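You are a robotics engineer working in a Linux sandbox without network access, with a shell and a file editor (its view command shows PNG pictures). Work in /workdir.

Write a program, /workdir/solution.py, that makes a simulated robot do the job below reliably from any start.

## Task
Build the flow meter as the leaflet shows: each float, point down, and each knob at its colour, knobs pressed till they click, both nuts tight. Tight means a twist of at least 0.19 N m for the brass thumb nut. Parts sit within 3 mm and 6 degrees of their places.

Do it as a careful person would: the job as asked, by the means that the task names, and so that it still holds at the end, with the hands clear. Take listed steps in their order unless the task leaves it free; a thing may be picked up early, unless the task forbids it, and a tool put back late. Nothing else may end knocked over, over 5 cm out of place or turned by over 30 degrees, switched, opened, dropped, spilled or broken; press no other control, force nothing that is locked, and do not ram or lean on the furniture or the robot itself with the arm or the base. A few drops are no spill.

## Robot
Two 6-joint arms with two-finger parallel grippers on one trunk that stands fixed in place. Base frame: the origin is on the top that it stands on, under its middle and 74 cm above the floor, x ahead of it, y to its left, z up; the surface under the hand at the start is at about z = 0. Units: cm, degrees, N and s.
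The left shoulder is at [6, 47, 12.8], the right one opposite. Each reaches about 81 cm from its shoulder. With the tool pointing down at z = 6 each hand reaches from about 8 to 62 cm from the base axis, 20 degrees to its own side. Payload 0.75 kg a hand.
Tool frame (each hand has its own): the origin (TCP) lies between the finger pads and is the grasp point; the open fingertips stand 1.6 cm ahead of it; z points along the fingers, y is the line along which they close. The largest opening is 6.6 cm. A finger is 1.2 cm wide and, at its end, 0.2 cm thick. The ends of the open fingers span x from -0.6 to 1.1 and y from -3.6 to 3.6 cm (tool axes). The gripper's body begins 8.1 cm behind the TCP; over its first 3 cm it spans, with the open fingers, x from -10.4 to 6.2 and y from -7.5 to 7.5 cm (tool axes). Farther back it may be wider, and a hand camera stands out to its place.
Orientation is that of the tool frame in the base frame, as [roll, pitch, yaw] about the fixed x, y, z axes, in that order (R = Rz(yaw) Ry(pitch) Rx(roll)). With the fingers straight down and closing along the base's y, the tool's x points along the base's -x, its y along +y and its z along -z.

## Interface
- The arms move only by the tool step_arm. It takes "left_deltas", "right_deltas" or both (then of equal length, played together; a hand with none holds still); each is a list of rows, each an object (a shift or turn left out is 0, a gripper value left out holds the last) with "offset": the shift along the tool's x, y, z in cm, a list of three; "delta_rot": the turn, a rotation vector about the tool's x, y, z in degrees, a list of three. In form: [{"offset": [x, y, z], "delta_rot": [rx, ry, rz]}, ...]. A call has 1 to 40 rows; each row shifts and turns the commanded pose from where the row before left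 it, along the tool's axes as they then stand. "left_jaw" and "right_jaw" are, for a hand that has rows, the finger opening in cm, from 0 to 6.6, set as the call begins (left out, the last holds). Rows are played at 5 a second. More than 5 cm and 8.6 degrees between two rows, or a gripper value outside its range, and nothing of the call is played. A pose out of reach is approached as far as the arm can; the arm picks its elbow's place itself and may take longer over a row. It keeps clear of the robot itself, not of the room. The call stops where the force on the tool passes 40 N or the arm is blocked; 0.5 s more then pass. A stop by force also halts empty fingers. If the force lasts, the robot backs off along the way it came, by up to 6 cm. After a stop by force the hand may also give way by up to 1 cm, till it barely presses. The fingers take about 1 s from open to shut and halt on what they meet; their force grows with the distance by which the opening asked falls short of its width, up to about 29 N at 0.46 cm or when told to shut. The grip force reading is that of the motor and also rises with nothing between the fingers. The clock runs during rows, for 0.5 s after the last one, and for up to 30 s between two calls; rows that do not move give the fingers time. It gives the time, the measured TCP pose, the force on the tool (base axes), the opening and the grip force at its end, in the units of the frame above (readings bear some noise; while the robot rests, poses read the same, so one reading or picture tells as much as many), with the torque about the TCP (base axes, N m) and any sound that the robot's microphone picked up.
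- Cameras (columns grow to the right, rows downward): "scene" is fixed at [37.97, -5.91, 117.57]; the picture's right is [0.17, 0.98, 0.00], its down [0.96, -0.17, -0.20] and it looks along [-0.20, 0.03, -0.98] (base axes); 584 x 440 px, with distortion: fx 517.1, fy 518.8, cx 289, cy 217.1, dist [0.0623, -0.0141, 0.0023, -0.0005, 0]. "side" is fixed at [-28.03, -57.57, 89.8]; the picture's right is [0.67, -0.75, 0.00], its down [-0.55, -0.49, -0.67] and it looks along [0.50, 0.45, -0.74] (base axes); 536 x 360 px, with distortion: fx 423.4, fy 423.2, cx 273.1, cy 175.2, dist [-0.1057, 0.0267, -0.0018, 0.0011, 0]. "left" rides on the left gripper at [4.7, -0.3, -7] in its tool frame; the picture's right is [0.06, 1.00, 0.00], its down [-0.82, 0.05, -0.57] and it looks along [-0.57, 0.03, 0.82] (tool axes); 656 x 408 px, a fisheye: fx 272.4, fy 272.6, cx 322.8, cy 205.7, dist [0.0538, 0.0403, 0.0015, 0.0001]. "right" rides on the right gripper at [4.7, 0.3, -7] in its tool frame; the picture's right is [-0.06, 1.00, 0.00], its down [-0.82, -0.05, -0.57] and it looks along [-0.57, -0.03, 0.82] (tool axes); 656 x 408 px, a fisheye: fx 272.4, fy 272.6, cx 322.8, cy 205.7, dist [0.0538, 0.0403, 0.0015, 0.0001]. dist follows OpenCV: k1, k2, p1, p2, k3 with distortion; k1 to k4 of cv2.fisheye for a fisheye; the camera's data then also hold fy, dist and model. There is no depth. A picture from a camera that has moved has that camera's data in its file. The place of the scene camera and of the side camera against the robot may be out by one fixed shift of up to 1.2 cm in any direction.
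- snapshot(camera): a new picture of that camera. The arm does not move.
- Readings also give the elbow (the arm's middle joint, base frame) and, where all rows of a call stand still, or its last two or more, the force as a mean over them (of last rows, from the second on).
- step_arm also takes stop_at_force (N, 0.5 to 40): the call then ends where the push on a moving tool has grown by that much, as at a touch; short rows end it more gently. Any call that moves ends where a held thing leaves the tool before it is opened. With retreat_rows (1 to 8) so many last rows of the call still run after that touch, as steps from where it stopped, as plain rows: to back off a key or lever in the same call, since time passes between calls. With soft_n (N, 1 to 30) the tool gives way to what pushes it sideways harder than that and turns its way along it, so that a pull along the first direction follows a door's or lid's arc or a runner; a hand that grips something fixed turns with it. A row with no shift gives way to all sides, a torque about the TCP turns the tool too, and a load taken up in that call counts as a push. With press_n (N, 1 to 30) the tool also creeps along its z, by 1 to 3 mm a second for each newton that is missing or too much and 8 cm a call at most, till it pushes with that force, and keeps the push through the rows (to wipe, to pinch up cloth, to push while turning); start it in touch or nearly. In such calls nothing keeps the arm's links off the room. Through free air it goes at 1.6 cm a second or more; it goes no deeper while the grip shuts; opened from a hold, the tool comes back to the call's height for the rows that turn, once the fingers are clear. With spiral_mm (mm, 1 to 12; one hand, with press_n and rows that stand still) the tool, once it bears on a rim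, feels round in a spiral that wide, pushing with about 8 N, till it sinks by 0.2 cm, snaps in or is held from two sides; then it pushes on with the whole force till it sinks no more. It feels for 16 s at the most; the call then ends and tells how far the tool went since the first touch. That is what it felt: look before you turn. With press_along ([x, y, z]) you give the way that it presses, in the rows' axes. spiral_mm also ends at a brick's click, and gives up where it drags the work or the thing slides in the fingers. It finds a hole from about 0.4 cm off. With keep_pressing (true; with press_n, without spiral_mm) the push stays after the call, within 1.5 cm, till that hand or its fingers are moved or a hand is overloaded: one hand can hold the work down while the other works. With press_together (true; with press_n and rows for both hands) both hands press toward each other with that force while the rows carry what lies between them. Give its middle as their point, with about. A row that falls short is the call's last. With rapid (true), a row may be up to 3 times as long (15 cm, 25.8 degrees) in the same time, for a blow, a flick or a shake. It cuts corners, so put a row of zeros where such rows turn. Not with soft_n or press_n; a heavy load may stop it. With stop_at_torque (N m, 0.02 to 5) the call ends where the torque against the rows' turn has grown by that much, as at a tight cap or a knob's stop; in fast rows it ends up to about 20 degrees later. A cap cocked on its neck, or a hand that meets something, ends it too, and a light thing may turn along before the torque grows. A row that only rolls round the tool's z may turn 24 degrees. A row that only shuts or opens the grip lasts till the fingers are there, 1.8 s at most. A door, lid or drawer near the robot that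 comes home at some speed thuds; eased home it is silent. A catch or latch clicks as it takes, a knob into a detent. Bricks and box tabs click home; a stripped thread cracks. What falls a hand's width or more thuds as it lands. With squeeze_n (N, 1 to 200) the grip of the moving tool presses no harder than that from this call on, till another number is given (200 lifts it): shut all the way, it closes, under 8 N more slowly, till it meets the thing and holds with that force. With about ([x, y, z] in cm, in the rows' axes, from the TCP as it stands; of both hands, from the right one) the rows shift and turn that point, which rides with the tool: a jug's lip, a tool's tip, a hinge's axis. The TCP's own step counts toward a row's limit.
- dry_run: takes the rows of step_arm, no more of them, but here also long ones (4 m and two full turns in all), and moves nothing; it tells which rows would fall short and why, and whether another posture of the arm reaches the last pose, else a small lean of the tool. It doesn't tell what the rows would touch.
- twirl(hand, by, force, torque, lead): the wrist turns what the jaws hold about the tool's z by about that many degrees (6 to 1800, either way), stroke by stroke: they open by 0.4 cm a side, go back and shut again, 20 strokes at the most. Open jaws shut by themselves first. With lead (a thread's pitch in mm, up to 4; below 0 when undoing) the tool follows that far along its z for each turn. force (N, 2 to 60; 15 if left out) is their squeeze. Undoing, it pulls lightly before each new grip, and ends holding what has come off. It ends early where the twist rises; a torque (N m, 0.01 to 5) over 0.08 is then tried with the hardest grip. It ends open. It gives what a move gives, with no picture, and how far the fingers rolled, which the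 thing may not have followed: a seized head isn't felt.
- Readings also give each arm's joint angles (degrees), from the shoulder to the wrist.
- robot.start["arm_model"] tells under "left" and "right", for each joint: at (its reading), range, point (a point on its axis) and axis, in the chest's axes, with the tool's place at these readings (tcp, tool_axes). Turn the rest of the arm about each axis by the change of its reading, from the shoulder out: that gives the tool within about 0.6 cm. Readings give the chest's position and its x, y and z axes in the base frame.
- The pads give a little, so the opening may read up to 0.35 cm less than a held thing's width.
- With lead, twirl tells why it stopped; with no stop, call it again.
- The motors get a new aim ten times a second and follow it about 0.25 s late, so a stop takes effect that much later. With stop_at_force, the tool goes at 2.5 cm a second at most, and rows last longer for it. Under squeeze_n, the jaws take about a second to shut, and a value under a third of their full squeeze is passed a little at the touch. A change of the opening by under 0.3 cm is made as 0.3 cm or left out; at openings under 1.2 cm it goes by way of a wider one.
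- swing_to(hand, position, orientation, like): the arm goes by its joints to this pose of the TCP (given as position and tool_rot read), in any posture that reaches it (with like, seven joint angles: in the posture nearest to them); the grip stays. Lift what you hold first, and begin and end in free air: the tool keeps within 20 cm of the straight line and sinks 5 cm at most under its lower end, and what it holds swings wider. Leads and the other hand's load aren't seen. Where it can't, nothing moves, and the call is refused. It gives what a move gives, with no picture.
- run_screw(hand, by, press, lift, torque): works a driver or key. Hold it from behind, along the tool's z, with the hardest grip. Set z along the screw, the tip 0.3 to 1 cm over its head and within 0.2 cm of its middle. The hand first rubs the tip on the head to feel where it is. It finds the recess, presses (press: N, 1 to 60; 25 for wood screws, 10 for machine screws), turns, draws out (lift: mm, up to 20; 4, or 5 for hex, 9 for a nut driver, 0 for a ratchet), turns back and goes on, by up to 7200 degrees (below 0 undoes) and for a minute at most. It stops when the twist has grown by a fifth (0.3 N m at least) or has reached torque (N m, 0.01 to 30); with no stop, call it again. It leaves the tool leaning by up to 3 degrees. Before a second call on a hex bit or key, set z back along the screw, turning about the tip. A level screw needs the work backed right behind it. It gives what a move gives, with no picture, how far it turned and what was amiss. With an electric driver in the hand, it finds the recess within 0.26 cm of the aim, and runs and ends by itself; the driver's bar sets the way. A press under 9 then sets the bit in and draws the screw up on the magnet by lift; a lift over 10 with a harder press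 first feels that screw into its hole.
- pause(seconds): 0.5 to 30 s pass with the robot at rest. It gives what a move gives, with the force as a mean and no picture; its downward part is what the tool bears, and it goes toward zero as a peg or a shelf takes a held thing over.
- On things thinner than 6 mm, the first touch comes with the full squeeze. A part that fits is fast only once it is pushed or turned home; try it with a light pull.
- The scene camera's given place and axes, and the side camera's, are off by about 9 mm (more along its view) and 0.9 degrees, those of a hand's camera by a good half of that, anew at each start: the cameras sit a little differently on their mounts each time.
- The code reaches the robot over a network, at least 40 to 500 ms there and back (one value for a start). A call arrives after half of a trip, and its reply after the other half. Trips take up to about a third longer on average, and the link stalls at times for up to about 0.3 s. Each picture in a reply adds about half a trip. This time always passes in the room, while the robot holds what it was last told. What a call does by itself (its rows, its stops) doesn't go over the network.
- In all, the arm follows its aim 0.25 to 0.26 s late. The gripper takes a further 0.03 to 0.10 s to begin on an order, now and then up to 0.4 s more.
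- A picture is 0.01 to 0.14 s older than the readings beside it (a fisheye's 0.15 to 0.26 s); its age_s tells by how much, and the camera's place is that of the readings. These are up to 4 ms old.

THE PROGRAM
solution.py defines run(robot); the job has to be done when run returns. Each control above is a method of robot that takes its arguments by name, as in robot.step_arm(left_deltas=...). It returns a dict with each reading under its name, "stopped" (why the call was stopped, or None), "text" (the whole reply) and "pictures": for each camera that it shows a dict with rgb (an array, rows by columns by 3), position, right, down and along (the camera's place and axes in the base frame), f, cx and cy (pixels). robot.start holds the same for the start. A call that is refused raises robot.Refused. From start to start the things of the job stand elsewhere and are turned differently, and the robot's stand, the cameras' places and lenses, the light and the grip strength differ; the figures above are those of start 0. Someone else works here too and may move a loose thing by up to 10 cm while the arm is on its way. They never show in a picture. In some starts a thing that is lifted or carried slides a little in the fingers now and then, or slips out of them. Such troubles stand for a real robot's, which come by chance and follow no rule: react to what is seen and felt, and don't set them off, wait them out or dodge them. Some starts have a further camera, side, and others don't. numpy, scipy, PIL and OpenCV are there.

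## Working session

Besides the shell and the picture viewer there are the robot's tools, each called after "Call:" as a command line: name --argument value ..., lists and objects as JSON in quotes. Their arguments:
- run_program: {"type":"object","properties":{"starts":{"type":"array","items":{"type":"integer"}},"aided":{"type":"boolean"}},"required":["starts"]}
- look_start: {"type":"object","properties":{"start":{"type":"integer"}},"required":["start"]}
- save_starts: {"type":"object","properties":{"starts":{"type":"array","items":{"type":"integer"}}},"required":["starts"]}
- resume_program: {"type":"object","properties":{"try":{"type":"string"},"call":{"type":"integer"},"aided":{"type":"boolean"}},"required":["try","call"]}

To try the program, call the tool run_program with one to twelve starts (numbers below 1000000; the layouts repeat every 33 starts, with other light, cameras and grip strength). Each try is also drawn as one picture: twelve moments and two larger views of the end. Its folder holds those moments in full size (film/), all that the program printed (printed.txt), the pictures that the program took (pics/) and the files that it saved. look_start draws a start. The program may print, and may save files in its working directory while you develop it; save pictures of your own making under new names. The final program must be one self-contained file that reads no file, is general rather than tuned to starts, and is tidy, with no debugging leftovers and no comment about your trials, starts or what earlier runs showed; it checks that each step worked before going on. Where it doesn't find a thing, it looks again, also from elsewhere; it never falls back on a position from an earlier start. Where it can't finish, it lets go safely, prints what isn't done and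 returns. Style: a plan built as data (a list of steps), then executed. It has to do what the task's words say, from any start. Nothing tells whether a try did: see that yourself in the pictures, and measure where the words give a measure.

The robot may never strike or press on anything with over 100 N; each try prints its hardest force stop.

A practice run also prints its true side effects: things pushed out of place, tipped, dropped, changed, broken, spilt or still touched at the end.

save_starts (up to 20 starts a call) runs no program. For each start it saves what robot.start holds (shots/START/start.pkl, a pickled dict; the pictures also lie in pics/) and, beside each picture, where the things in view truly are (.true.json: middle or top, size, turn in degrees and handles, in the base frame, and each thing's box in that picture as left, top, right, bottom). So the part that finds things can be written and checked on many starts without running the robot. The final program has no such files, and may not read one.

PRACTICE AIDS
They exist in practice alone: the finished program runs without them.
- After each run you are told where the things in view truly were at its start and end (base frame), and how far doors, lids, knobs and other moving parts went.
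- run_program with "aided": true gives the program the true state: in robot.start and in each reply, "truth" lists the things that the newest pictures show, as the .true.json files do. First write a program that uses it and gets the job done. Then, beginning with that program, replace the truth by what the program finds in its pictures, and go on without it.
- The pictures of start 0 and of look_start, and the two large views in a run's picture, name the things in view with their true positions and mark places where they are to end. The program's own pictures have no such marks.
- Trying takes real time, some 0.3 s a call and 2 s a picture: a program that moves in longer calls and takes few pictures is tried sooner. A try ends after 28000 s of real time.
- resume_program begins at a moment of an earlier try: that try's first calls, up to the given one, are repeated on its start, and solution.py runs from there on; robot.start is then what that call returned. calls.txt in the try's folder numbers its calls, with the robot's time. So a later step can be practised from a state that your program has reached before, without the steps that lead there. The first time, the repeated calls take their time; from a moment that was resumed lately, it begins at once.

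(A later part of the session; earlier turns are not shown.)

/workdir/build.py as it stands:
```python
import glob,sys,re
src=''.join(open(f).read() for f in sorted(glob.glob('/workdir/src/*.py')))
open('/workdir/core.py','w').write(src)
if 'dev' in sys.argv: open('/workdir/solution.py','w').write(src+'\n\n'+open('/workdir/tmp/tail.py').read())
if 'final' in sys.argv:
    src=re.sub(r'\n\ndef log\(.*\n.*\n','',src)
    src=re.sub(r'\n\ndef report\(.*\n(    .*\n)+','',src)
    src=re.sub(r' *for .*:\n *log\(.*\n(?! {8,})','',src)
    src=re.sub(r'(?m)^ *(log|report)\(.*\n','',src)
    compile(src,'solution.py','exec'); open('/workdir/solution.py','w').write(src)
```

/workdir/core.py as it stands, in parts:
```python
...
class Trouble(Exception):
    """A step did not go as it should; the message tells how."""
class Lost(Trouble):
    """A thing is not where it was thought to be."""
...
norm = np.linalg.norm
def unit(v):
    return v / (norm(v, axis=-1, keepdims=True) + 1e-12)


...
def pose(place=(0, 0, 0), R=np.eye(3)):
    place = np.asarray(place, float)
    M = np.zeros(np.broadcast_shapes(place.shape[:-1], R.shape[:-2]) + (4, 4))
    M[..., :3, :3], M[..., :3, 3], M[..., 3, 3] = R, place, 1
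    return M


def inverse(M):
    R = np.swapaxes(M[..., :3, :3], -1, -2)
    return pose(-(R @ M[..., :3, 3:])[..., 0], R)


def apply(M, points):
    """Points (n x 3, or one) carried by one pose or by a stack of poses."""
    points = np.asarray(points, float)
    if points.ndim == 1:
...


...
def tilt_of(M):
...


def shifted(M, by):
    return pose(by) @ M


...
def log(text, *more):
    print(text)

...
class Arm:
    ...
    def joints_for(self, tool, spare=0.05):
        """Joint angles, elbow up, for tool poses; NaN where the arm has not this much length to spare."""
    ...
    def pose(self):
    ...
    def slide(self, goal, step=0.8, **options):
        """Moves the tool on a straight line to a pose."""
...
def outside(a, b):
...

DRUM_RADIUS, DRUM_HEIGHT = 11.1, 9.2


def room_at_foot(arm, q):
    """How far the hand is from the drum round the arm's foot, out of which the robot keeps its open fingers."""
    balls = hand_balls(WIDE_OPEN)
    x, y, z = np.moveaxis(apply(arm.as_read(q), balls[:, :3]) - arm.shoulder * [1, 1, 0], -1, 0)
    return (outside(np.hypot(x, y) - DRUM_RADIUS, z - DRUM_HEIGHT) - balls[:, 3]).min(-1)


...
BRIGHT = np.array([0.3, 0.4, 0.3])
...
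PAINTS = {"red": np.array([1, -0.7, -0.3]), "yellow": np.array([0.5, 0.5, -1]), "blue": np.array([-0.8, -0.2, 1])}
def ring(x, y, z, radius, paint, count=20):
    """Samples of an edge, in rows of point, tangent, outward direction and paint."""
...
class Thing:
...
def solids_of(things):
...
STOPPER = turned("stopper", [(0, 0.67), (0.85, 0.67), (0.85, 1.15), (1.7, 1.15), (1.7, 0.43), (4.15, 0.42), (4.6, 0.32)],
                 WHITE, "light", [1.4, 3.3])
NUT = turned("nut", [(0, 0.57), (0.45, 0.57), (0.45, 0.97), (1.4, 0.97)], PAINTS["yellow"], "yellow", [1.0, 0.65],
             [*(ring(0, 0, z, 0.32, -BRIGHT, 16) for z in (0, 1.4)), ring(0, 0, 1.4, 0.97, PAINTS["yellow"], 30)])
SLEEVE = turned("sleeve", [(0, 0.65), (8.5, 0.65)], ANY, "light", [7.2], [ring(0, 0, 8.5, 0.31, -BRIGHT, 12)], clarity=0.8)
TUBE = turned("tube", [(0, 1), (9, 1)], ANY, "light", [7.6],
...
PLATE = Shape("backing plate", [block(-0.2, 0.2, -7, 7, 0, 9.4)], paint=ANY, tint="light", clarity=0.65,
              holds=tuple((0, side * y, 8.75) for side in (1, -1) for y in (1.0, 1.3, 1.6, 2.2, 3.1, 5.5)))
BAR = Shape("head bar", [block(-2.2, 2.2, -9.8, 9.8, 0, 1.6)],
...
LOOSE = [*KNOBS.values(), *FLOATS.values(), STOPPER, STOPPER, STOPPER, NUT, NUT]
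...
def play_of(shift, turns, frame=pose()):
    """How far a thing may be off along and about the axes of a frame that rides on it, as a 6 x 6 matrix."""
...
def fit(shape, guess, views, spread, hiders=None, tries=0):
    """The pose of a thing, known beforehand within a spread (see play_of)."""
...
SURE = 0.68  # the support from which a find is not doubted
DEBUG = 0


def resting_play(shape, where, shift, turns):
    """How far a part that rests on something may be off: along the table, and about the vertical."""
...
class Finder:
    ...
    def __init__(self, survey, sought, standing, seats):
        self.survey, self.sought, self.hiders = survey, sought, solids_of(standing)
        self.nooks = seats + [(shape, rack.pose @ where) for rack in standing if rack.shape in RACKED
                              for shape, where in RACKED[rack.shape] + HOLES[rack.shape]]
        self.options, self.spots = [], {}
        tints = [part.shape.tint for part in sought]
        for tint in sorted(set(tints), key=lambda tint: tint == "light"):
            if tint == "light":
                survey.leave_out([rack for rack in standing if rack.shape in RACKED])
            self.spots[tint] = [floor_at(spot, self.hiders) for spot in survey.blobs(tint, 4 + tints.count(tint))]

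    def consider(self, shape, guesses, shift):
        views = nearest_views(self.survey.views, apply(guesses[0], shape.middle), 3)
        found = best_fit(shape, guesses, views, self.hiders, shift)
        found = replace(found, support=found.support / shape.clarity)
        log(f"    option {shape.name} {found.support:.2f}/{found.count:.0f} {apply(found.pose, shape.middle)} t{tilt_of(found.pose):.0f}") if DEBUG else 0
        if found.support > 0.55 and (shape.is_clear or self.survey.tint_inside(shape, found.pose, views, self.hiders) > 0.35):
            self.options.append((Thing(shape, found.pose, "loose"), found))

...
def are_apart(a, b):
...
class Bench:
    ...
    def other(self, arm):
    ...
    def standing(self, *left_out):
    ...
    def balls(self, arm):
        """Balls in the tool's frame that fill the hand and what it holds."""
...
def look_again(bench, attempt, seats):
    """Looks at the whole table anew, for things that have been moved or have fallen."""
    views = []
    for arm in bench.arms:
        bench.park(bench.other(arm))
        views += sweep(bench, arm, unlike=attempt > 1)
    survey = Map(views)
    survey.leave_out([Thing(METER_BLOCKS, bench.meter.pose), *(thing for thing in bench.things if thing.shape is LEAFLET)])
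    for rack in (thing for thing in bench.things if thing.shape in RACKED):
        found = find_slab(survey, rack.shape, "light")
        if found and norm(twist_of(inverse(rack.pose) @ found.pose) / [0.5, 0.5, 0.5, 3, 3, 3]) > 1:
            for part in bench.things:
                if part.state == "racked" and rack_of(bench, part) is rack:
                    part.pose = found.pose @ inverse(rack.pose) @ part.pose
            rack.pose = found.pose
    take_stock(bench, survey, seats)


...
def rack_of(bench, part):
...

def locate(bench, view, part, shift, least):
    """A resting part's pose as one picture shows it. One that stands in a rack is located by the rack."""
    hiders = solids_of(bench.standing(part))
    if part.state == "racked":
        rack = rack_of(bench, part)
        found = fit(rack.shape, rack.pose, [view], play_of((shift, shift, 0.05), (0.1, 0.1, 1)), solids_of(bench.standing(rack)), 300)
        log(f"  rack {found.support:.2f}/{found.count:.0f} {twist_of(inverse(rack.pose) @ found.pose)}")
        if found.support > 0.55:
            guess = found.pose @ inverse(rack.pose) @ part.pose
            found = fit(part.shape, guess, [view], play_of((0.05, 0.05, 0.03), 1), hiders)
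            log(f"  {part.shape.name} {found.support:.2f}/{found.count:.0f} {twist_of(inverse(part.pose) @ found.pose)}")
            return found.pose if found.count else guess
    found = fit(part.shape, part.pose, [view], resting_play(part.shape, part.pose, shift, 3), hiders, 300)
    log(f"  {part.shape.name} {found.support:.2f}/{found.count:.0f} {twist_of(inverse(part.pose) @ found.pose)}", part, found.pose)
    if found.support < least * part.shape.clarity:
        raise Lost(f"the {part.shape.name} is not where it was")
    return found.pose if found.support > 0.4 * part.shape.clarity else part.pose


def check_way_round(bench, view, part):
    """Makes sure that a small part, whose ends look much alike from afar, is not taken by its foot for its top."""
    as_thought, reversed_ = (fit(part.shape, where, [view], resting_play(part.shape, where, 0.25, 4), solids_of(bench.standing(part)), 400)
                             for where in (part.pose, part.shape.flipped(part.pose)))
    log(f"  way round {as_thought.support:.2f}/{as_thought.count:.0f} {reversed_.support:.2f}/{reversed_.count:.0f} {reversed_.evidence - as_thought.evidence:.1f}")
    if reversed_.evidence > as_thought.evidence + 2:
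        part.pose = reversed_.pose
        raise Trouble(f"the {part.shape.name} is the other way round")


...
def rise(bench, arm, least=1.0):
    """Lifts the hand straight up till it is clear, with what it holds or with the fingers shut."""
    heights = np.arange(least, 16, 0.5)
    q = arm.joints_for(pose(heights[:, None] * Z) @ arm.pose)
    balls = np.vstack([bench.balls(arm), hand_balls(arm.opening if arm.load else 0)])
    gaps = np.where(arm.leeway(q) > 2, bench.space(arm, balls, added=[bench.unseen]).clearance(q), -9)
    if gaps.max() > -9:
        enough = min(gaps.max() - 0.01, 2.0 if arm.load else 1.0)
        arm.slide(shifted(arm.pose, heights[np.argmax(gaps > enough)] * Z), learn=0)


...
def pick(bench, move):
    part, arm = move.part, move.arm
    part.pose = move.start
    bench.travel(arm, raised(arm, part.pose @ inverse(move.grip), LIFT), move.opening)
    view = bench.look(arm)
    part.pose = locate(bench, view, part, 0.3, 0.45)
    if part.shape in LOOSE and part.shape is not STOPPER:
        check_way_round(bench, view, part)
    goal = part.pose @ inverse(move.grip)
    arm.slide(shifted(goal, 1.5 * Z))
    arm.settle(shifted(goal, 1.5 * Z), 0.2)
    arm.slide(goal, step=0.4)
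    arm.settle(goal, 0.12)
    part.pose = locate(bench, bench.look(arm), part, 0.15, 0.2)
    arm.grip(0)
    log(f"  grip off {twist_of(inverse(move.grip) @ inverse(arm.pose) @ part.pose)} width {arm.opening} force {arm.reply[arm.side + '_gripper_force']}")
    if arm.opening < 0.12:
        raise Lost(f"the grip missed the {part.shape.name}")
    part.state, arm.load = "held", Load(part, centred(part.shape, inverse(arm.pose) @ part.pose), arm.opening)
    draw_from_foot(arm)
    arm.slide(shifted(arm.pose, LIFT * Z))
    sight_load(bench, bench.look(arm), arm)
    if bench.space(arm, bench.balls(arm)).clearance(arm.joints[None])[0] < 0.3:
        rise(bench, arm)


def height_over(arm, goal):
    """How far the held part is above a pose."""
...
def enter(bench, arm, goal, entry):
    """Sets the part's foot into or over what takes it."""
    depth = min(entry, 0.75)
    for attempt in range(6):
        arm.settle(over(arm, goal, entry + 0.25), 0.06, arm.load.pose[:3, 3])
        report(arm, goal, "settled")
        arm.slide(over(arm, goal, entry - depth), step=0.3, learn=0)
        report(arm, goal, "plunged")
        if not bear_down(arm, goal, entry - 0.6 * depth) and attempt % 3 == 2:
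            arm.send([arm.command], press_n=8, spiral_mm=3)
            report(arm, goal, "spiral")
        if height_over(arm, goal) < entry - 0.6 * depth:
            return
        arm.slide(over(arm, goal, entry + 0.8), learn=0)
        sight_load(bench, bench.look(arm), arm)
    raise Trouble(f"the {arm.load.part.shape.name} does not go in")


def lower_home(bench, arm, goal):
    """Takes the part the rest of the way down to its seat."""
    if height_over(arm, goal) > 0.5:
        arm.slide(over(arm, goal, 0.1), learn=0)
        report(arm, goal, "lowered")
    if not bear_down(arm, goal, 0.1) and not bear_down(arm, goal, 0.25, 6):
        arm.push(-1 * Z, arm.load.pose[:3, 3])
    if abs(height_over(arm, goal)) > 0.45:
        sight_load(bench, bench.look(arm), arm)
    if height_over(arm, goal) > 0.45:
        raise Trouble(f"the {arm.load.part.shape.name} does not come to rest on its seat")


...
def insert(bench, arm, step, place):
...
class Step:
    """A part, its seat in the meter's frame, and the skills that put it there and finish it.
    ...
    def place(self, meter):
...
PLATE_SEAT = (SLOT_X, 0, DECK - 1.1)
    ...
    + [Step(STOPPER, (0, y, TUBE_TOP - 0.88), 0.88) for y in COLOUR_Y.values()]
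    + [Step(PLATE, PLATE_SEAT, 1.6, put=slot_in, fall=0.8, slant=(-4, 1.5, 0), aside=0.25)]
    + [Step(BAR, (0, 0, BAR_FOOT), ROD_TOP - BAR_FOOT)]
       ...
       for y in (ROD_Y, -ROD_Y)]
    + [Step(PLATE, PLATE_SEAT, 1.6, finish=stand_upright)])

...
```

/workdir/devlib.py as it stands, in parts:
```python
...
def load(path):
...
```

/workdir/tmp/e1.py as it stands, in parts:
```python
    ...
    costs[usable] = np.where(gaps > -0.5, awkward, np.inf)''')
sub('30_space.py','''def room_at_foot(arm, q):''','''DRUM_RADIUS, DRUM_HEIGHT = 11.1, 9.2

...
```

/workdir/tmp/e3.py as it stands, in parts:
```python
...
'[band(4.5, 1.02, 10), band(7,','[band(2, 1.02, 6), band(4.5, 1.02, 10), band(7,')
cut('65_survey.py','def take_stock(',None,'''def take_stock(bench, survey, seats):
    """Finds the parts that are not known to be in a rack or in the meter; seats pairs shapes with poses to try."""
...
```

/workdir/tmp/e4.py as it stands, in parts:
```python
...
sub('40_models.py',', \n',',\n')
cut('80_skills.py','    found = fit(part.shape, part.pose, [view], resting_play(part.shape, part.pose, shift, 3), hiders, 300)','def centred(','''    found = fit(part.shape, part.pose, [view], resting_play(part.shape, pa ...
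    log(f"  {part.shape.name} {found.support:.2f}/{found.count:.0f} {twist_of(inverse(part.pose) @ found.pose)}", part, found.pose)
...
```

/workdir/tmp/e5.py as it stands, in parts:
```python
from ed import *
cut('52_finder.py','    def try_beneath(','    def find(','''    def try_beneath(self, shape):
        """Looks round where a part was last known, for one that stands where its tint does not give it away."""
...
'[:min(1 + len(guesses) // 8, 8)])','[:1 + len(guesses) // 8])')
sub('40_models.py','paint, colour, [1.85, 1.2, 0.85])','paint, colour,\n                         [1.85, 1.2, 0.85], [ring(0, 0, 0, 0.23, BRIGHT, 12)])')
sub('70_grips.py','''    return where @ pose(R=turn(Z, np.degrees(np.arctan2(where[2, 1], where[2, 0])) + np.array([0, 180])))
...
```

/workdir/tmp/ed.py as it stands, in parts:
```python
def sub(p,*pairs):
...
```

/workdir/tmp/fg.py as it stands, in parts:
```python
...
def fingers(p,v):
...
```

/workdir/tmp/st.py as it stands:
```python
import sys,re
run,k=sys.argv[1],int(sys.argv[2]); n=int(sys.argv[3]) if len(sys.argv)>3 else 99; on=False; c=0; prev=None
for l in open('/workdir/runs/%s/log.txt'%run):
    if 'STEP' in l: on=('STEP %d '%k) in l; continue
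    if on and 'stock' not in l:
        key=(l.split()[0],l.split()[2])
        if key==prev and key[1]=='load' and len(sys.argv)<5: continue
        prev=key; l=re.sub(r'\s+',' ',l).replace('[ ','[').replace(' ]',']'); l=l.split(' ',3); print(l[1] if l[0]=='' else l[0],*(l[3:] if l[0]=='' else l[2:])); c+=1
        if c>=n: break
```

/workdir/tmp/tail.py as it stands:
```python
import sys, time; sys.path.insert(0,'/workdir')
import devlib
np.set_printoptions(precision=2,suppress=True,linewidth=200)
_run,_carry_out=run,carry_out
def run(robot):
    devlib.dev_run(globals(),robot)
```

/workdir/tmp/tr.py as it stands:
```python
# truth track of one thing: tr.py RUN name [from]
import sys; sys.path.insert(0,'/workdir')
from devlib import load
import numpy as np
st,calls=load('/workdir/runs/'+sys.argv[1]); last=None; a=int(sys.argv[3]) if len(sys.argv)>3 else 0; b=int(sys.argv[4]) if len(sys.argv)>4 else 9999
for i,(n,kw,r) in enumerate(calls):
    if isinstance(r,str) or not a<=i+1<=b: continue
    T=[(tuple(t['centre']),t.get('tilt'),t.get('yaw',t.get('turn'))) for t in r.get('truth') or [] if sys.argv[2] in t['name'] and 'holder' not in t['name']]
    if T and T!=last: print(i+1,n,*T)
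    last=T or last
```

```bash
cd /workdir/tmp; cat ed.py; cat p1.py; cat > e40.py <<'E'
from ed import *
sub('80_skills','''def locate(bench, view, part, shift, least):
    """A resting part's pose as one picture shows it. One that stands in a rack is located by the rack."""
    hiders = solids_of(bench.standing(part))
    if part.state == "racked":
        rack = rack_of(bench, part)
''','''def move_rack(bench, rack, where):
    for part in bench.things:
        if part.state == "racked" and rack_of(bench, part) is rack:
            part.pose = where @ inverse(rack.pose) @ part.pose
    rack.pose = where


def locate(bench, view, part, shift, least):
    """A resting part's pose as one picture shows it. One that stands in a rack is located by the rack."""
    hiders = solids_of(bench.standing(part))
    if part.state == "racked":
        rack = rack_of(bench, part)
''','''            guess = found.pose @ inverse(rack.pose) @ part.pose
            found = fit(part.shape, guess, [view], play_of((0.05, 0.05, 0.03), 1), hiders)
''','''            move_rack(bench, rack, found.pose)
            found = fit(part.shape, part.pose, [view], play_of((0.05, 0.05, 0.03), 1), hiders)
''','return found.pose if found.count else guess','return found.pose if found.count else part.pose',
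'''    part.pose = locate(bench, view, part, 0.3, 0.45)
    if part.shape in LOOSE and part.shape is not STOPPER:
        check_way_round(bench, view, part)
''','''    located = locate(bench, view, part, 0.3, 0.45)
    if part.shape in LOOSE and part.shape is not STOPPER:
        check_way_round(bench, view, part)
    part.pose = located
''','resting_play(part.shape, where, 0.25, 4), solids_of(bench.standing(part)), 400)','resting_play(part.shape, where, 0.3, 4), solids_of(bench.standing(part)), 600)',
'''    if arm.opening < 0.12:
        raise Lost(f"the grip''','''    if arm.opening < 0.12:
        part.state = "missing"
        raise Lost(f"the grip''',
'''    if height_over(arm, goal) > 0.45:
        raise Trouble(f"the {arm.load''','''    if height_over(arm, goal) > max(0.45, entry / 4):
        raise Trouble(f"the {arm.load''','def lower_home(bench, arm, goal):\n    """Takes the part the rest of the way down to its seat."""','def lower_home(bench, arm, goal, entry):\n    """Takes the part down to its seat, or so near it that it slides home when let go."""','lower_home(bench, arm, goal)\n','lower_home(bench, arm, goal, place.entry)\n',
'''    """Lifts the hand straight up till it is clear, with what it holds or with the fingers shut."""
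    heights = np.arange(least, 16, 0.5)
    q = arm.joints_for(pose(heights[:, None] * Z) @ arm.pose)
''','''    """Lifts the hand till it is clear, with what it holds or with the fingers shut; near its foot, outward too."""
    outward = unit((arm.pose[:3, 3] - arm.shoulder) * [1, 1, 0]) * (room_at_foot(arm, arm.joints) < 0)
    tools = pose(np.arange(least, 16, 0.5)[:, None] * (Z + 0.4 * outward)) @ arm.pose
    q = arm.joints_for(tools)
''','arm.slide(shifted(arm.pose, heights[np.argmax(gaps > enough)] * Z), learn=0)','arm.slide(tools[np.argmax(gaps > enough)], learn=0)')
sub('65_survey','''            for part in bench.things:
                if part.state == "racked" and rack_of(bench, part) is rack:
                    part.pose = found.pose @ inverse(rack.pose) @ part.pose
            rack.pose = found.pose
''','''            move_rack(bench, rack, found.pose)
''')
sub('30_space','''DRUM_RADIUS, DRUM_HEIGHT = 11.1, 9.2
''','''DRUM_RADIUS, DRUM_HEIGHT = 11.1, 9.2
SHOULDER_RADIUS, SHOULDER_HEIGHT = 9.0, 20
''','''"""How far the hand is from the drum round the arm's foot, out of which the robot keeps its open fingers."""''','''"""How far the hand is from the drums round the arm's foot and shoulder, out of which the robot keeps it, open."""''',
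'''    return (outside(np.hypot(x, y) - DRUM_RADIUS, z - DRUM_HEIGHT) - balls[:, 3]).min(-1)
''','''    gaps = np.minimum(outside(np.hypot(x, y) - DRUM_RADIUS, z - DRUM_HEIGHT), outside(np.hypot(x, y) - SHOULDER_RADIUS, z - SHOULDER_HEIGHT))
    return (gaps - balls[:, 3]).min(-1)
''')
sub('52_finder','DEBUG = 0\n','','''        log(f"    option {shape.name} {found.support:.2f}/{found.count:.0f} {apply(found.pose, shape.middle)} t{tilt_of(found.pose):.0f}") if DEBUG else 0
''','','''        self.survey, self.sought, self.hiders = survey, sought, solids_of(standing)
''','''        self.survey, self.sought, self.hiders = survey, sought, solids_of(standing)
        self.known = [thing for thing in standing if thing.state != "fixed"]
''','''        found = replace(found, support=found.support / shape.clarity)
''','''        sunk = (apply(guesses[0], shape.middle) - apply(found.pose, shape.middle)) * Z if len(guesses) == 1 else 0 * Z
        thing = Thing(shape, shifted(found.pose, sunk), "loose")
        if any(other.shape is shape and not are_apart(thing, other) for other in self.known):
            return
        found = replace(found, support=found.support / shape.clarity)
''','self.options.append((Thing(shape, found.pose, "loose"), found))','self.options.append((thing, found))')
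sub('40_models','''[*(ring(0, 0, z, 0.32, -BRIGHT, 16) for z in (0, 1.4)), ring(0, 0, 1.4, 0.97, PAINTS["yellow"], 30)])''',
'''[ring(0, 0, z, radius, paint, count) for z, radius, paint, count in (
                 (1.4, 0.32, -BRIGHT, 16), (1.4, 0.97, PAINTS["yellow"], 30), (0.45, 0.97, PAINTS["yellow"], 30),
                 (0, 0.34, -BRIGHT, 16), (0, 0.57, BRIGHT, 16))])''',
'ANY, "light", [7.2],','ANY, "light", [6.7],',
'''holds=tuple((0, side * y, 8.75) for side in (1, -1) for y in (1.0, 1.3, 1.6, 2.2, 3.1, 5.5)))''',
'''holds=tuple((0, y, 7.9) for y in (-5.5, -3.6, -2, -1.3, -0.7, 0, 0.7, 1.3, 2, 3.6, 5.5)))''')
sub('90_plan','Step(PLATE, PLATE_SEAT, 1.6, put=slot_in, fall=0.8, slant=(-4, 1.5, 0), aside=0.25)','Step(PLATE, PLATE_SEAT, 2.2, put=slot_in, fall=1.45, slant=(-9, 1.5, 0), aside=0.25)','Step(PLATE, PLATE_SEAT, 1.6, finish','Step(PLATE, PLATE_SEAT, 2.2, finish')
E
python3 e40.py; cd ..; python3 build.py; python3 tmp/q18.py
```

```text
def sub(p,*pairs):
    s=open('/workdir/src/'+p).read()
    for a,b in zip(pairs[::2],pairs[1::2]):
        assert a in s,(p,a); s=s.replace(a,b)
    open('/workdir/src/'+p,'w').write(s)
def cut(p,a,b,new):
    s=open('/workdir/src/'+p).read(); i=s.index(a); j=s.index(b,i) if b else len(s); open('/workdir/src/'+p,'w').write(s[:i]+new+s[j:])
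from fake import *
from k2 import T
def truth_bench(s):
    b=Bench(Fake(s)); st=b.robot.start; v=View(st['pictures']['scene'])
    import os
    f=f'/workdir/tmp/lay{s}.pkl'
    if not os.path.exists(f):
        B=pickle.load(open('/workdir/tmp/bases.pkl','rb'))[s]; m=Map([v]); lf=m.leaflet(); m.leave_out([Thing(LEAFLET,lf)])
        pickle.dump((B,lf,[x for x in m.blobs('yellow',7)]),open(f,'wb'))
    B,lf,yb=pickle.load(open(f,'rb')); xy=np.array(B[:3,3][:2] if np.shape(B)==(4,4) else B[:2],float)
    b.meter=Thing(METER,flat(round((xy[0]-2)/5)*5+2,round(xy[1]/5)*5,0))
    t=T(s,'tube'); A=flat(*np.mean([x['centre'][:2] for x in t],0),0,t[0]['yaw']+90); t=T(s,'sleeve'); B=flat(*np.mean([x['centre'][:2] for x in t],0),0,t[0]['yaw']+90); t=T(s,'bar')[0]; C=flat(*t['centre'][:2],0,t['yaw']+90)
    racks=[Thing(TUBE_RACK,A),Thing(SLEEVE_RACK,B)]
    b.things=[b.meter,*racks,*contents(racks[0]),*contents(racks[1]),Thing(BAR,C,'loose')]
    if 36<lf[0,3]<56: b.things.append(Thing(LEAFLET,lf))
    for t in TRUTH[s]:
        n=t['name'].split(); sh={'knob':KNOBS.get(n[0]),'float':FLOATS.get(n[0]),'stopper':STOPPER}.get(n[-1])
        if sh: b.things.append(Thing(sh,pose(t['centre'],turn(Z,t['yaw'])@turn(Y,t.get('tilt',0)))@pose(-sh.middle),'loose'))
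    yb=[x for x in yb if x[1]<b.meter.pose[1,3]+5 and solids_of(b.things+b.fixed).distance(x+.9*Z,3)>.8][:2]
    b.things+=[Thing(NUT,pose(x),'loose') for x in yb]
    return b
if __name__=='__main__':
  for s in map(int,sys.argv[1:]):
    b=truth_bench(s); t0=time.time(); out=''
    for st in PLAN:
        pl=st.place(b.meter); c=[t for t in b.things if t.shape is st.shape and t.state!='placed']
        if not c: out+=' ?'; continue
        out+=' '+st.shape.name.split()[-1][:2]+':'
        for k in range(3):
            try: m=choose_move(b,c,pl,0)
            except Trouble: out+='NONE'; t=c[0]; break
            t=m.part
            if m.cost>4 or not m.is_final: out+='%s%.0f,%.0f/%.0f'%(m.arm.side[0].upper(),180-tilt_of(m.start@inverse(m.grip)),180-tilt_of(m.place.pose@inverse(m.grip)),m.cost)
            if m.is_final: break
            t.pose=m.place.pose; out+='>'
        t.pose=b.meter.pose@pose(st.seat); t.state='placed'
        if out.endswith(':'): out=out[:-4]
    print(s,b.meter.pose[:2,3].astype(int),out,'%.0fs'%(time.time()-t0),flush=True)
[(np.float64(0.41), 35, np.float64(1.2), array([ 26.15, -30.93,  -0.04])), (np.float64(0.65), 46, np.float64(17.8), array([ 26.41, -30.99,   1.37]))]
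[(np.float64(0.61), 52, np.float64(17.9), array([ 38.72, -46.32,  -0.07])), (np.float64(0.64), 45, np.float64(17.0), array([ 38.87, -46.33,   1.39]))]
[(np.float64(0.87), 74, np.float64(39.9), array([ 29.56, -32.78,  -0.03])), (np.float64(0.54), 42, np.float64(11.1), array([ 29.75, -32.69,   1.44]))]Traceback (most recent call last):
  File "/workdir/tmp/e40.py", line 2, in <module>
    sub('80_skills','''def locate(bench, view, part, shift, least):
    ~~~^^^^^^^^^^^^^^^^^^^^^^^^^^^^^^^^^^^^^^^^^^^^^^^^^^^^^^^^^^^^
        """A resting part's pose as one picture shows it. One that stands in a rack is located by the rack."""
        ^^^^^^^^^^^^^^^^^^^^^^^^^^^^^^^^^^^^^^^^^^^^^^^^^^^^^^^^^^^^^^^^^^^^^^^^^^^^^^^^^^^^^^^^^^^^^^^^^^^^^^
    ...<41 lines>...
        q = arm.joints_for(tools)
        ^^^^^^^^^^^^^^^^^^^^^^^^^
    ''','arm.slide(shifted(arm.pose, heights[np.argmax(gaps > enough)] * Z), learn=0)','arm.slide(tools[np.argmax(gaps > enough)], learn=0)')
    ^^^^^^^^^^^^^^^^^^^^^^^^^^^^^^^^^^^^^^^^^^^^^^^^^^^^^^^^^^^^^^^^^^^^^^^^^^^^^^^^^^^^^^^^^^^^^^^^^^^^^^^^^^^^^^^^^^^^^^^^^^^^^^^^^^^^^^^^^
  File "/workdir/tmp/ed.py", line 2, in sub
    s=open('/workdir/src/'+p).read()
      ~~~~^^^^^^^^^^^^^^^^^^^
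FileNotFoundError: [Errno 2] No such file or directory: '/workdir/src/80_skills'
```

```bash
cd /workdir/tmp; sed -i "s#open('/workdir/src/'+p#open('/workdir/src/'+p.removesuffix('.py')+'.py'#g" ed.py; python3 e40.py; cd ..; python3 build.py; python3 tmp/q18.py; cd tmp; (python3 p1.py $(seq 0 2 32) > p1a.txt 2>&1 &) ; python3 p1.py $(seq 1 2 31) > p1b.txt 2>&1; sleep 45; sort -n p1a.txt p1b.txt | cut -c1-200
```

```text
[(np.float64(0.41), 42, np.float64(1.5), array([ 26.21, -30.96,  -0.02])), (np.float64(0.68), 80, np.float64(32.8), array([ 26.41, -30.99,   1.37]))]
[(np.float64(0.58), 59, np.float64(18.6), array([ 38.73, -46.33,  -0.06])), (np.float64(0.7), 82, np.float64(35.3), array([ 38.87, -46.33,   1.4 ]))]
[(np.float64(0.86), 88, np.float64(47.0), array([ 29.56, -32.78,  -0.04])), (np.float64(0.59), 73, np.float64(23.9), array([ 29.74, -32.68,   1.49]))]
Still running in the background as job /tmp/bash_jobs.1000/483d5341398c (pid 11970).
```

```bash
cd /workdir; python3 tmp/st.py 034_start146 8 40 | cut -c1-140 | grep -v "meter\|rack" | head -22; echo; python3 tmp/st.py 034_start142 12 60 | cut -c1-140 | grep -B5 -A2 "way$\|way " | head -16; echo;  python3 tmp/st.py 034_start125 15 60 | cut -c1-140 | grep -B5 -A2 "way$\|way " | head -16
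```

```text
922 red float left cost 1.4 final True lean 1 0 at [31.83 26.69 2.59] opening 2.6 
925 red float 0.87/30 [-0.25 -0.03 0. 0. 0.03 0.] | err [-0.08 -0.11 -0.01] tilt 1/0 
925 way round 0.87/30 0.60/20 -9.5 
929 red float 0.82/30 [0.09 -0.01 0.02 0.01 0.04 0.] | err [-0.01 -0.17 0.01] tilt 1/0 
930 grip off [0.14 0.04 0.01 0.28 0.03 -0.27] width 1.13 force 33.4 
933 load 0.90/22 [0.02 0.02 0.01 -0.02 0.01 -0.] w 1.13 | err [-0.05 -0.11 0.07] tilt 0/1 
936 load 0.86/21 [-0. 0.01 0. 0.02 0.08 -0.] w 1.13 | err [0.01 -0.13 0.09] tilt 0/1 
939 load 0.85/20 [0. 0. -0. 0. 0.15 0.] w 1.13 | err [0.05 -0.17 0.02] tilt 1/1 
948 settled [-1.48 -1.86 -0.73 0.08 3.59] F [-1.1, -0.1, 2.3] 1.13 
949 plunged [-0.67 -1.08 -0.94 0.11 1.87] F [2.8, -8.3, 0.1] 1.13 
949 release [-0.67 -1.08 -0.94 0.11 1.87] F [2.8, -8.3, 0.1] 1.13 
953 seat 0.00/0 [0. 0. 0. -0. -0. 0.] | err [2.89 3.64 0.15] tilt 0/90 
956 seat 0.39/8 [-0. -0.02 -0.15 0.1 0.02 0.] | err [2.88 3.62 -0.] tilt 0/90 
959 seat 0.25/5 [0. -0.01 0.07 0.07 0.01 -0.] | err [2.89 3.63 0.22] tilt 0/90 
963 seat 0.22/4 [0.01 -0.02 0.08 0.15 0.03 -0.] | err [2.89 3.61 0.23] tilt 0/90 
963 TROUBLE red float: the red float is not to be seen in its place 
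1031 TROUBLE red float: no red float is to be seen 
1100 TROUBLE red float: no red float is to be seen 
1170 TROUBLE red float: no red float is to be seen 
1240 TROUBLE red float: no red float is to be seen 
1309 TROUBLE red float: no red float is to be seen 
1379 TROUBLE red float: no red float is to be seen 

1317 load 0.63/41 [-0.03 -0.02 -0.01 0.11 -0.41 0.] w 2.16 | err [0.35 0.18 0.05] tilt 1/1 
1320 load 0.57/37 [-0. 0.03 0.01 0.16 0.05 -0.01] w 2.16 | err [0.04 0.06 0.07] tilt 2/2 
1320 meter 0.89/76 [0.03 -0.02 -0.01 -0.04 -0.02 -0.01] 
1323 load 0.70/46 [0.01 -0.01 0.01 0.22 0.4 -0.] w 2.16 | err [0.02 0.1 0.1] tilt 1/1 
1323 meter 0.90/79 [0.04 0.03 -0.01 -0.11 -0.01 -0.01] 
1329 TROUBLE stopper: something is in the right hand's way 
1336 load 0.66/44 [0. 0. 0. 0.07 0.23 -0.] w 2.16 | err [0.06 0.17 0.07] tilt 1/0 
1336 meter 0.92/70 [0.05 0.02 0.01 -0.02 0.01 -0.06] 

1246 load 0.64/76 [-0.02 0.02 0.01 0.01 -0.21 0.28] w 4.38 | err [-0.27 0.14 0.06] tilt 0/0 
1249 load 0.65/76 [0. -0. 0. -0. 0.03 0.01] w 4.38 | err [0.08 -0.11 0.07] tilt 1/1 
1249 meter 0.00/0 [-32.14 -5.03 -0.02 0. 0. 0.62] 
1252 load 0.65/77 [-0. 0. 0. -0.01 0.01 0.] w 4.38 | err [0.08 -0.06 0.08] tilt 1/1 
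1252 meter 0.00/0 [-32.14 -5.03 -0.02 0. 0. 0.62] 
1259 TROUBLE head bar: something is in the right hand's way 
1266 load 0.65/76 [-0. 0. 0. -0.01 0.01 -0.01] w 4.38 | err [0.09 -0.09 0.07] tilt 0/0 
1266 meter 0.00/0 [-32.14 -5.03 -0.02 0. 0. 0.62] 
```

```bash
cd /workdir; sort -n tmp/p1a.txt tmp/p1b.txt | cut -c1-200; python3 tmp/c.py 034_start146 934 949 | cut -c1-200
```

```text
0 [32  0]  ? 16s
1 [32 10]  fl:L8,8/4 fl:L0,0/5 pl:R35,26/9 nu:R0,0/4> ? 45s
2 [32 10]  fl:L0,0/5 pl:R35,26/9 ? 32s
3 [32  0]  st:R22,22/18>R45,45/11 ? 31s
4 [32  0]  st:L30,30/4 ? 12s
5 [32  5]  pl:R18,9/4 nu:R0,0/4> nu:R22,22/9 ? 40s
6 [32 -5]  fl:L22,22/5 ? 12s
7 [32 10]  pl:R35,26/9 ba:R0,0/4> nu:R0,0/4> ? 38s
8 [22  0]  nu:R8,8/5 ? 19s
9 [32 10]  fl:L8,8/4 st:R0,0/3> pl:R35,26/9 ba:R0,0/4> nu:R0,0/4> ? 70s
10 [27 15]  st:R30,30/4 pl:L22,14/7 ba:R0,0/4> nu:R0,0/4> ? 43s
11 [32 10]  pl:R35,26/8 ba:L27,27/5 nu:R0,0/4> ? 37s
12 [32 10]  pl:R35,26/8 ba:R0,0/4> nu:R8,8/4> ? 38s
13 [27  5]  kn:L22,22/21 nu:R0,0/4> ? 44s
14 [32  0]  nu:R22,22/4 ? 15s
15 [32 10]  fl:L0,0/4 pl:R35,26/8 ba:R0,0/4> ? 36s
16 [27 10]  fl:L0,0/4 pl:R27,19/7 nu:R0,0/4> ? 50s
17 [32  0]  nu:R22,22/4 ? ? 10s
18 [32 10]  st:R15,15/5 pl:R35,26/9 ba:R27,27/5 nu:R8,8/4> nu:R22,22/4 ? 43s
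19 [32 10]  fl:L0,0/5 st:L30,60/12 pl:R35,26/9 ba:R0,0/4> nu:R0,0/4> ? 60s
20 [22  5]  nu:R0,0/4> ? 35s
21 [32 10]  pl:R35,26/9 ba:L27,27/5 nu:R0,0/4> ? 37s
22 [32  0]  ? 11s
23 [ 32 -10]  fl:L0,0/4> ? 20s
24 [32 10]  pl:R35,26/9 nu:R0,0/4> nu:R22,22/4 ? 37s
25 [32 10]  fl:L0,0/4 st:R0,0/3> pl:R35,26/8 ba:L25,25/5 nu:R0,0/4> ? 42s
26 [32  5]  pl:R18,9/4 nu:R0,0/4> ? 30s
27 [27  0]  fl:L8,7/4 ? 8s
28 [32  0]  st:R22,29/17>R31,30/5 ? 27s
29 [32 15]  st:R45,45/8 pl:R42,34/18 nu:L30,30/5 ? 16s
30 [32 -5]  fl:L15,15/4 fl:L22,22/5 st:L46,60/13 ? 18s
31 [32 10]  kn:L22,22/6 fl:L15,15/5 pl:R35,26/9 ba:R27,27/5 nu:R0,0/4> ? 20s
32 [32 10]  pl:R35,26/9 ba:R0,0/4> ? 35s
934 step_arm 20 {} 1670.6 [31.83, 3.46, 16.57] [3.8, -6.4, 2.0] 1.13
935 pause 
936 snapshot 
937 step_arm 5 {} 1673.6 [31.91, 3.44, 15.7] [2.9, -4.8, 11.9] 1.13
938 pause 
939 snapshot 
940 step_arm 4 {} 1676.4 [31.96, 3.32, 15.66] [2.2, -2.1, 17.0] 1.13
941 step_arm 3 {} 1677.6 [31.82, 3.3, 15.6] [1.1, -1.5, 22.9] 1.13
942 step_arm 3 {} 1678.8 [32.51, 3.46, 13.94] [8.7, -10.1, 16.1] 1.13
943 step_arm 3 {} 1680.0 [32.37, 3.54, 13.89] [9.5, -9.5, 15.7] 1.13
944 step_arm 3 {} 1681.2 [32.07, 3.72, 14.06] [7.8, -7.3, 15.3] 1.13
945 step_arm 3 {} 1682.5 [31.97, 3.68, 14.08] [10.4, -7.0, 16.1] 1.13
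946 step_arm 3 {} 1683.7 [31.92, 3.69, 14.26] [5.0, -2.6, 13.7] 1.09
947 step_arm 3 {} 1684.8 [31.42, 3.61, 14.23] [4.1, 3.2, 16.5] 1.13
948 step_arm 3 {} 1686.0 [29.32, 3.02, 12.08] [-1.1, -0.1, 2.3] 1.13
949 step_arm 9 {} 1688.4 [30.39, 3.06, 11.91] [2.8, -8.3, 0.1] 1.13
```

```bash
cd /workdir; python3 tmp/tr.py 034_start146 "tube" 900 950 | cut -c1-220 | tail -5; python3 tmp/tr.py 034_start146 "red float" 930 950 | cut -c1-100| tail -12; cat > tmp/pic.py <<'E'
import sys; sys.path.insert(0,'/workdir')
from devlib import load
import numpy as np, cv2
st,calls=load('/workdir/runs/'+sys.argv[1]); ims=[]
for c in map(int,sys.argv[2:]):
    n,kw,r=calls[c-1]; ims.append(cv2.putText(np.ascontiguousarray(r['pictures'][kw['camera']]['rgb'][:,:,::-1]),str(c),(5,20),0,.6,(0,255,255)))
if len(ims)%2: ims.append(0*ims[0])
cv2.imwrite('/workdir/tmp/o.png',np.vstack([np.hstack(ims[i:i+2]) for i in range(0,len(ims),2)]))
E
python3 tmp/pic.py 034_start146 936 939
```

```text
946 step_arm ((31.6, 4.9, 6.6), 8, -113.0) ((32.0, -4.6, 6.5), 0, -105.0) ((32.0, 0.0, 6.5), 0, -91.0)
947 step_arm ((31.5, 4.9, 6.6), 9, -113.0) ((32.0, -4.6, 6.5), 0, -105.0) ((32.0, 0.0, 6.5), 0, -91.0)
948 step_arm ((32.0, 4.6, 6.5), 0, -112.0) ((32.0, -4.6, 6.5), 0, -105.0) ((32.0, 0.0, 6.5), 0, -91.0)
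949 step_arm ((32.4, 4.6, 6.6), 6, -112.0) ((32.0, -4.6, 6.5), 0, -105.0) ((32.0, 0.0, 6.5), 0, -91.0)
950 step_arm ((32.4, 4.7, 6.6), 6, -113.0) ((32.0, -4.6, 6.5), 0, -105.0) ((32.0, 0.0, 6.5), 0, -91.0)
937 step_arm ((32.3, 4.7, 13.9), 1, -75.0)
940 step_arm ((32.3, 4.5, 13.8), 2, -75.0)
941 step_arm ((32.2, 4.5, 13.8), 2, -75.0)
942 step_arm ((33.0, 4.7, 12.2), 6, -75.0)
943 step_arm ((32.8, 4.8, 12.1), 6, -75.0)
944 step_arm ((32.5, 5.0, 12.3), 5, -75.0)
945 step_arm ((32.4, 4.9, 12.3), 6, -75.0)
946 step_arm ((32.3, 4.9, 12.5), 6, -76.0)
947 step_arm ((31.8, 4.8, 12.5), 5, -76.0)
948 step_arm ((29.7, 4.3, 10.4), 2, -78.0)
949 step_arm ((30.8, 4.3, 10.2), 4, -77.0)
950 step_arm ((28.8, 0.5, 3.4), 88, 21.0)
```

View /workdir/tmp/o.png

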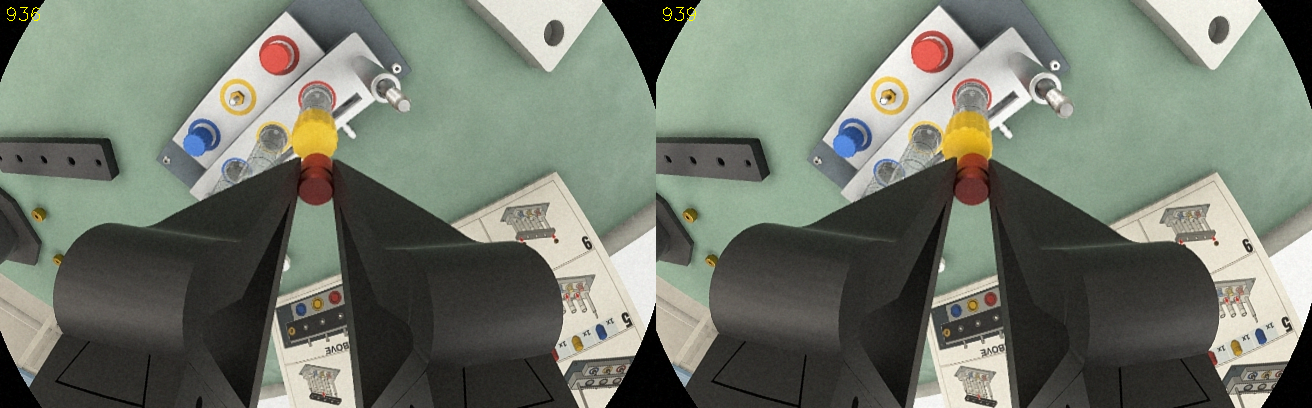

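```bash
cd /workdir/tmp; cat > e41.py <<'E'
from ed import *
sub('80_skills','''        if height_over(arm, goal) < entry - 0.6 * depth:
            return
''','''        if height_over(arm, goal) < entry - 0.6 * depth and norm((arm.pose @ arm.load.pose - goal)[:2, 3]) < 0.7:
            return
''')
E
python3 e41.py; cd ..; python3 build.py; python3 build.py dev
```

```text
(no output)
```

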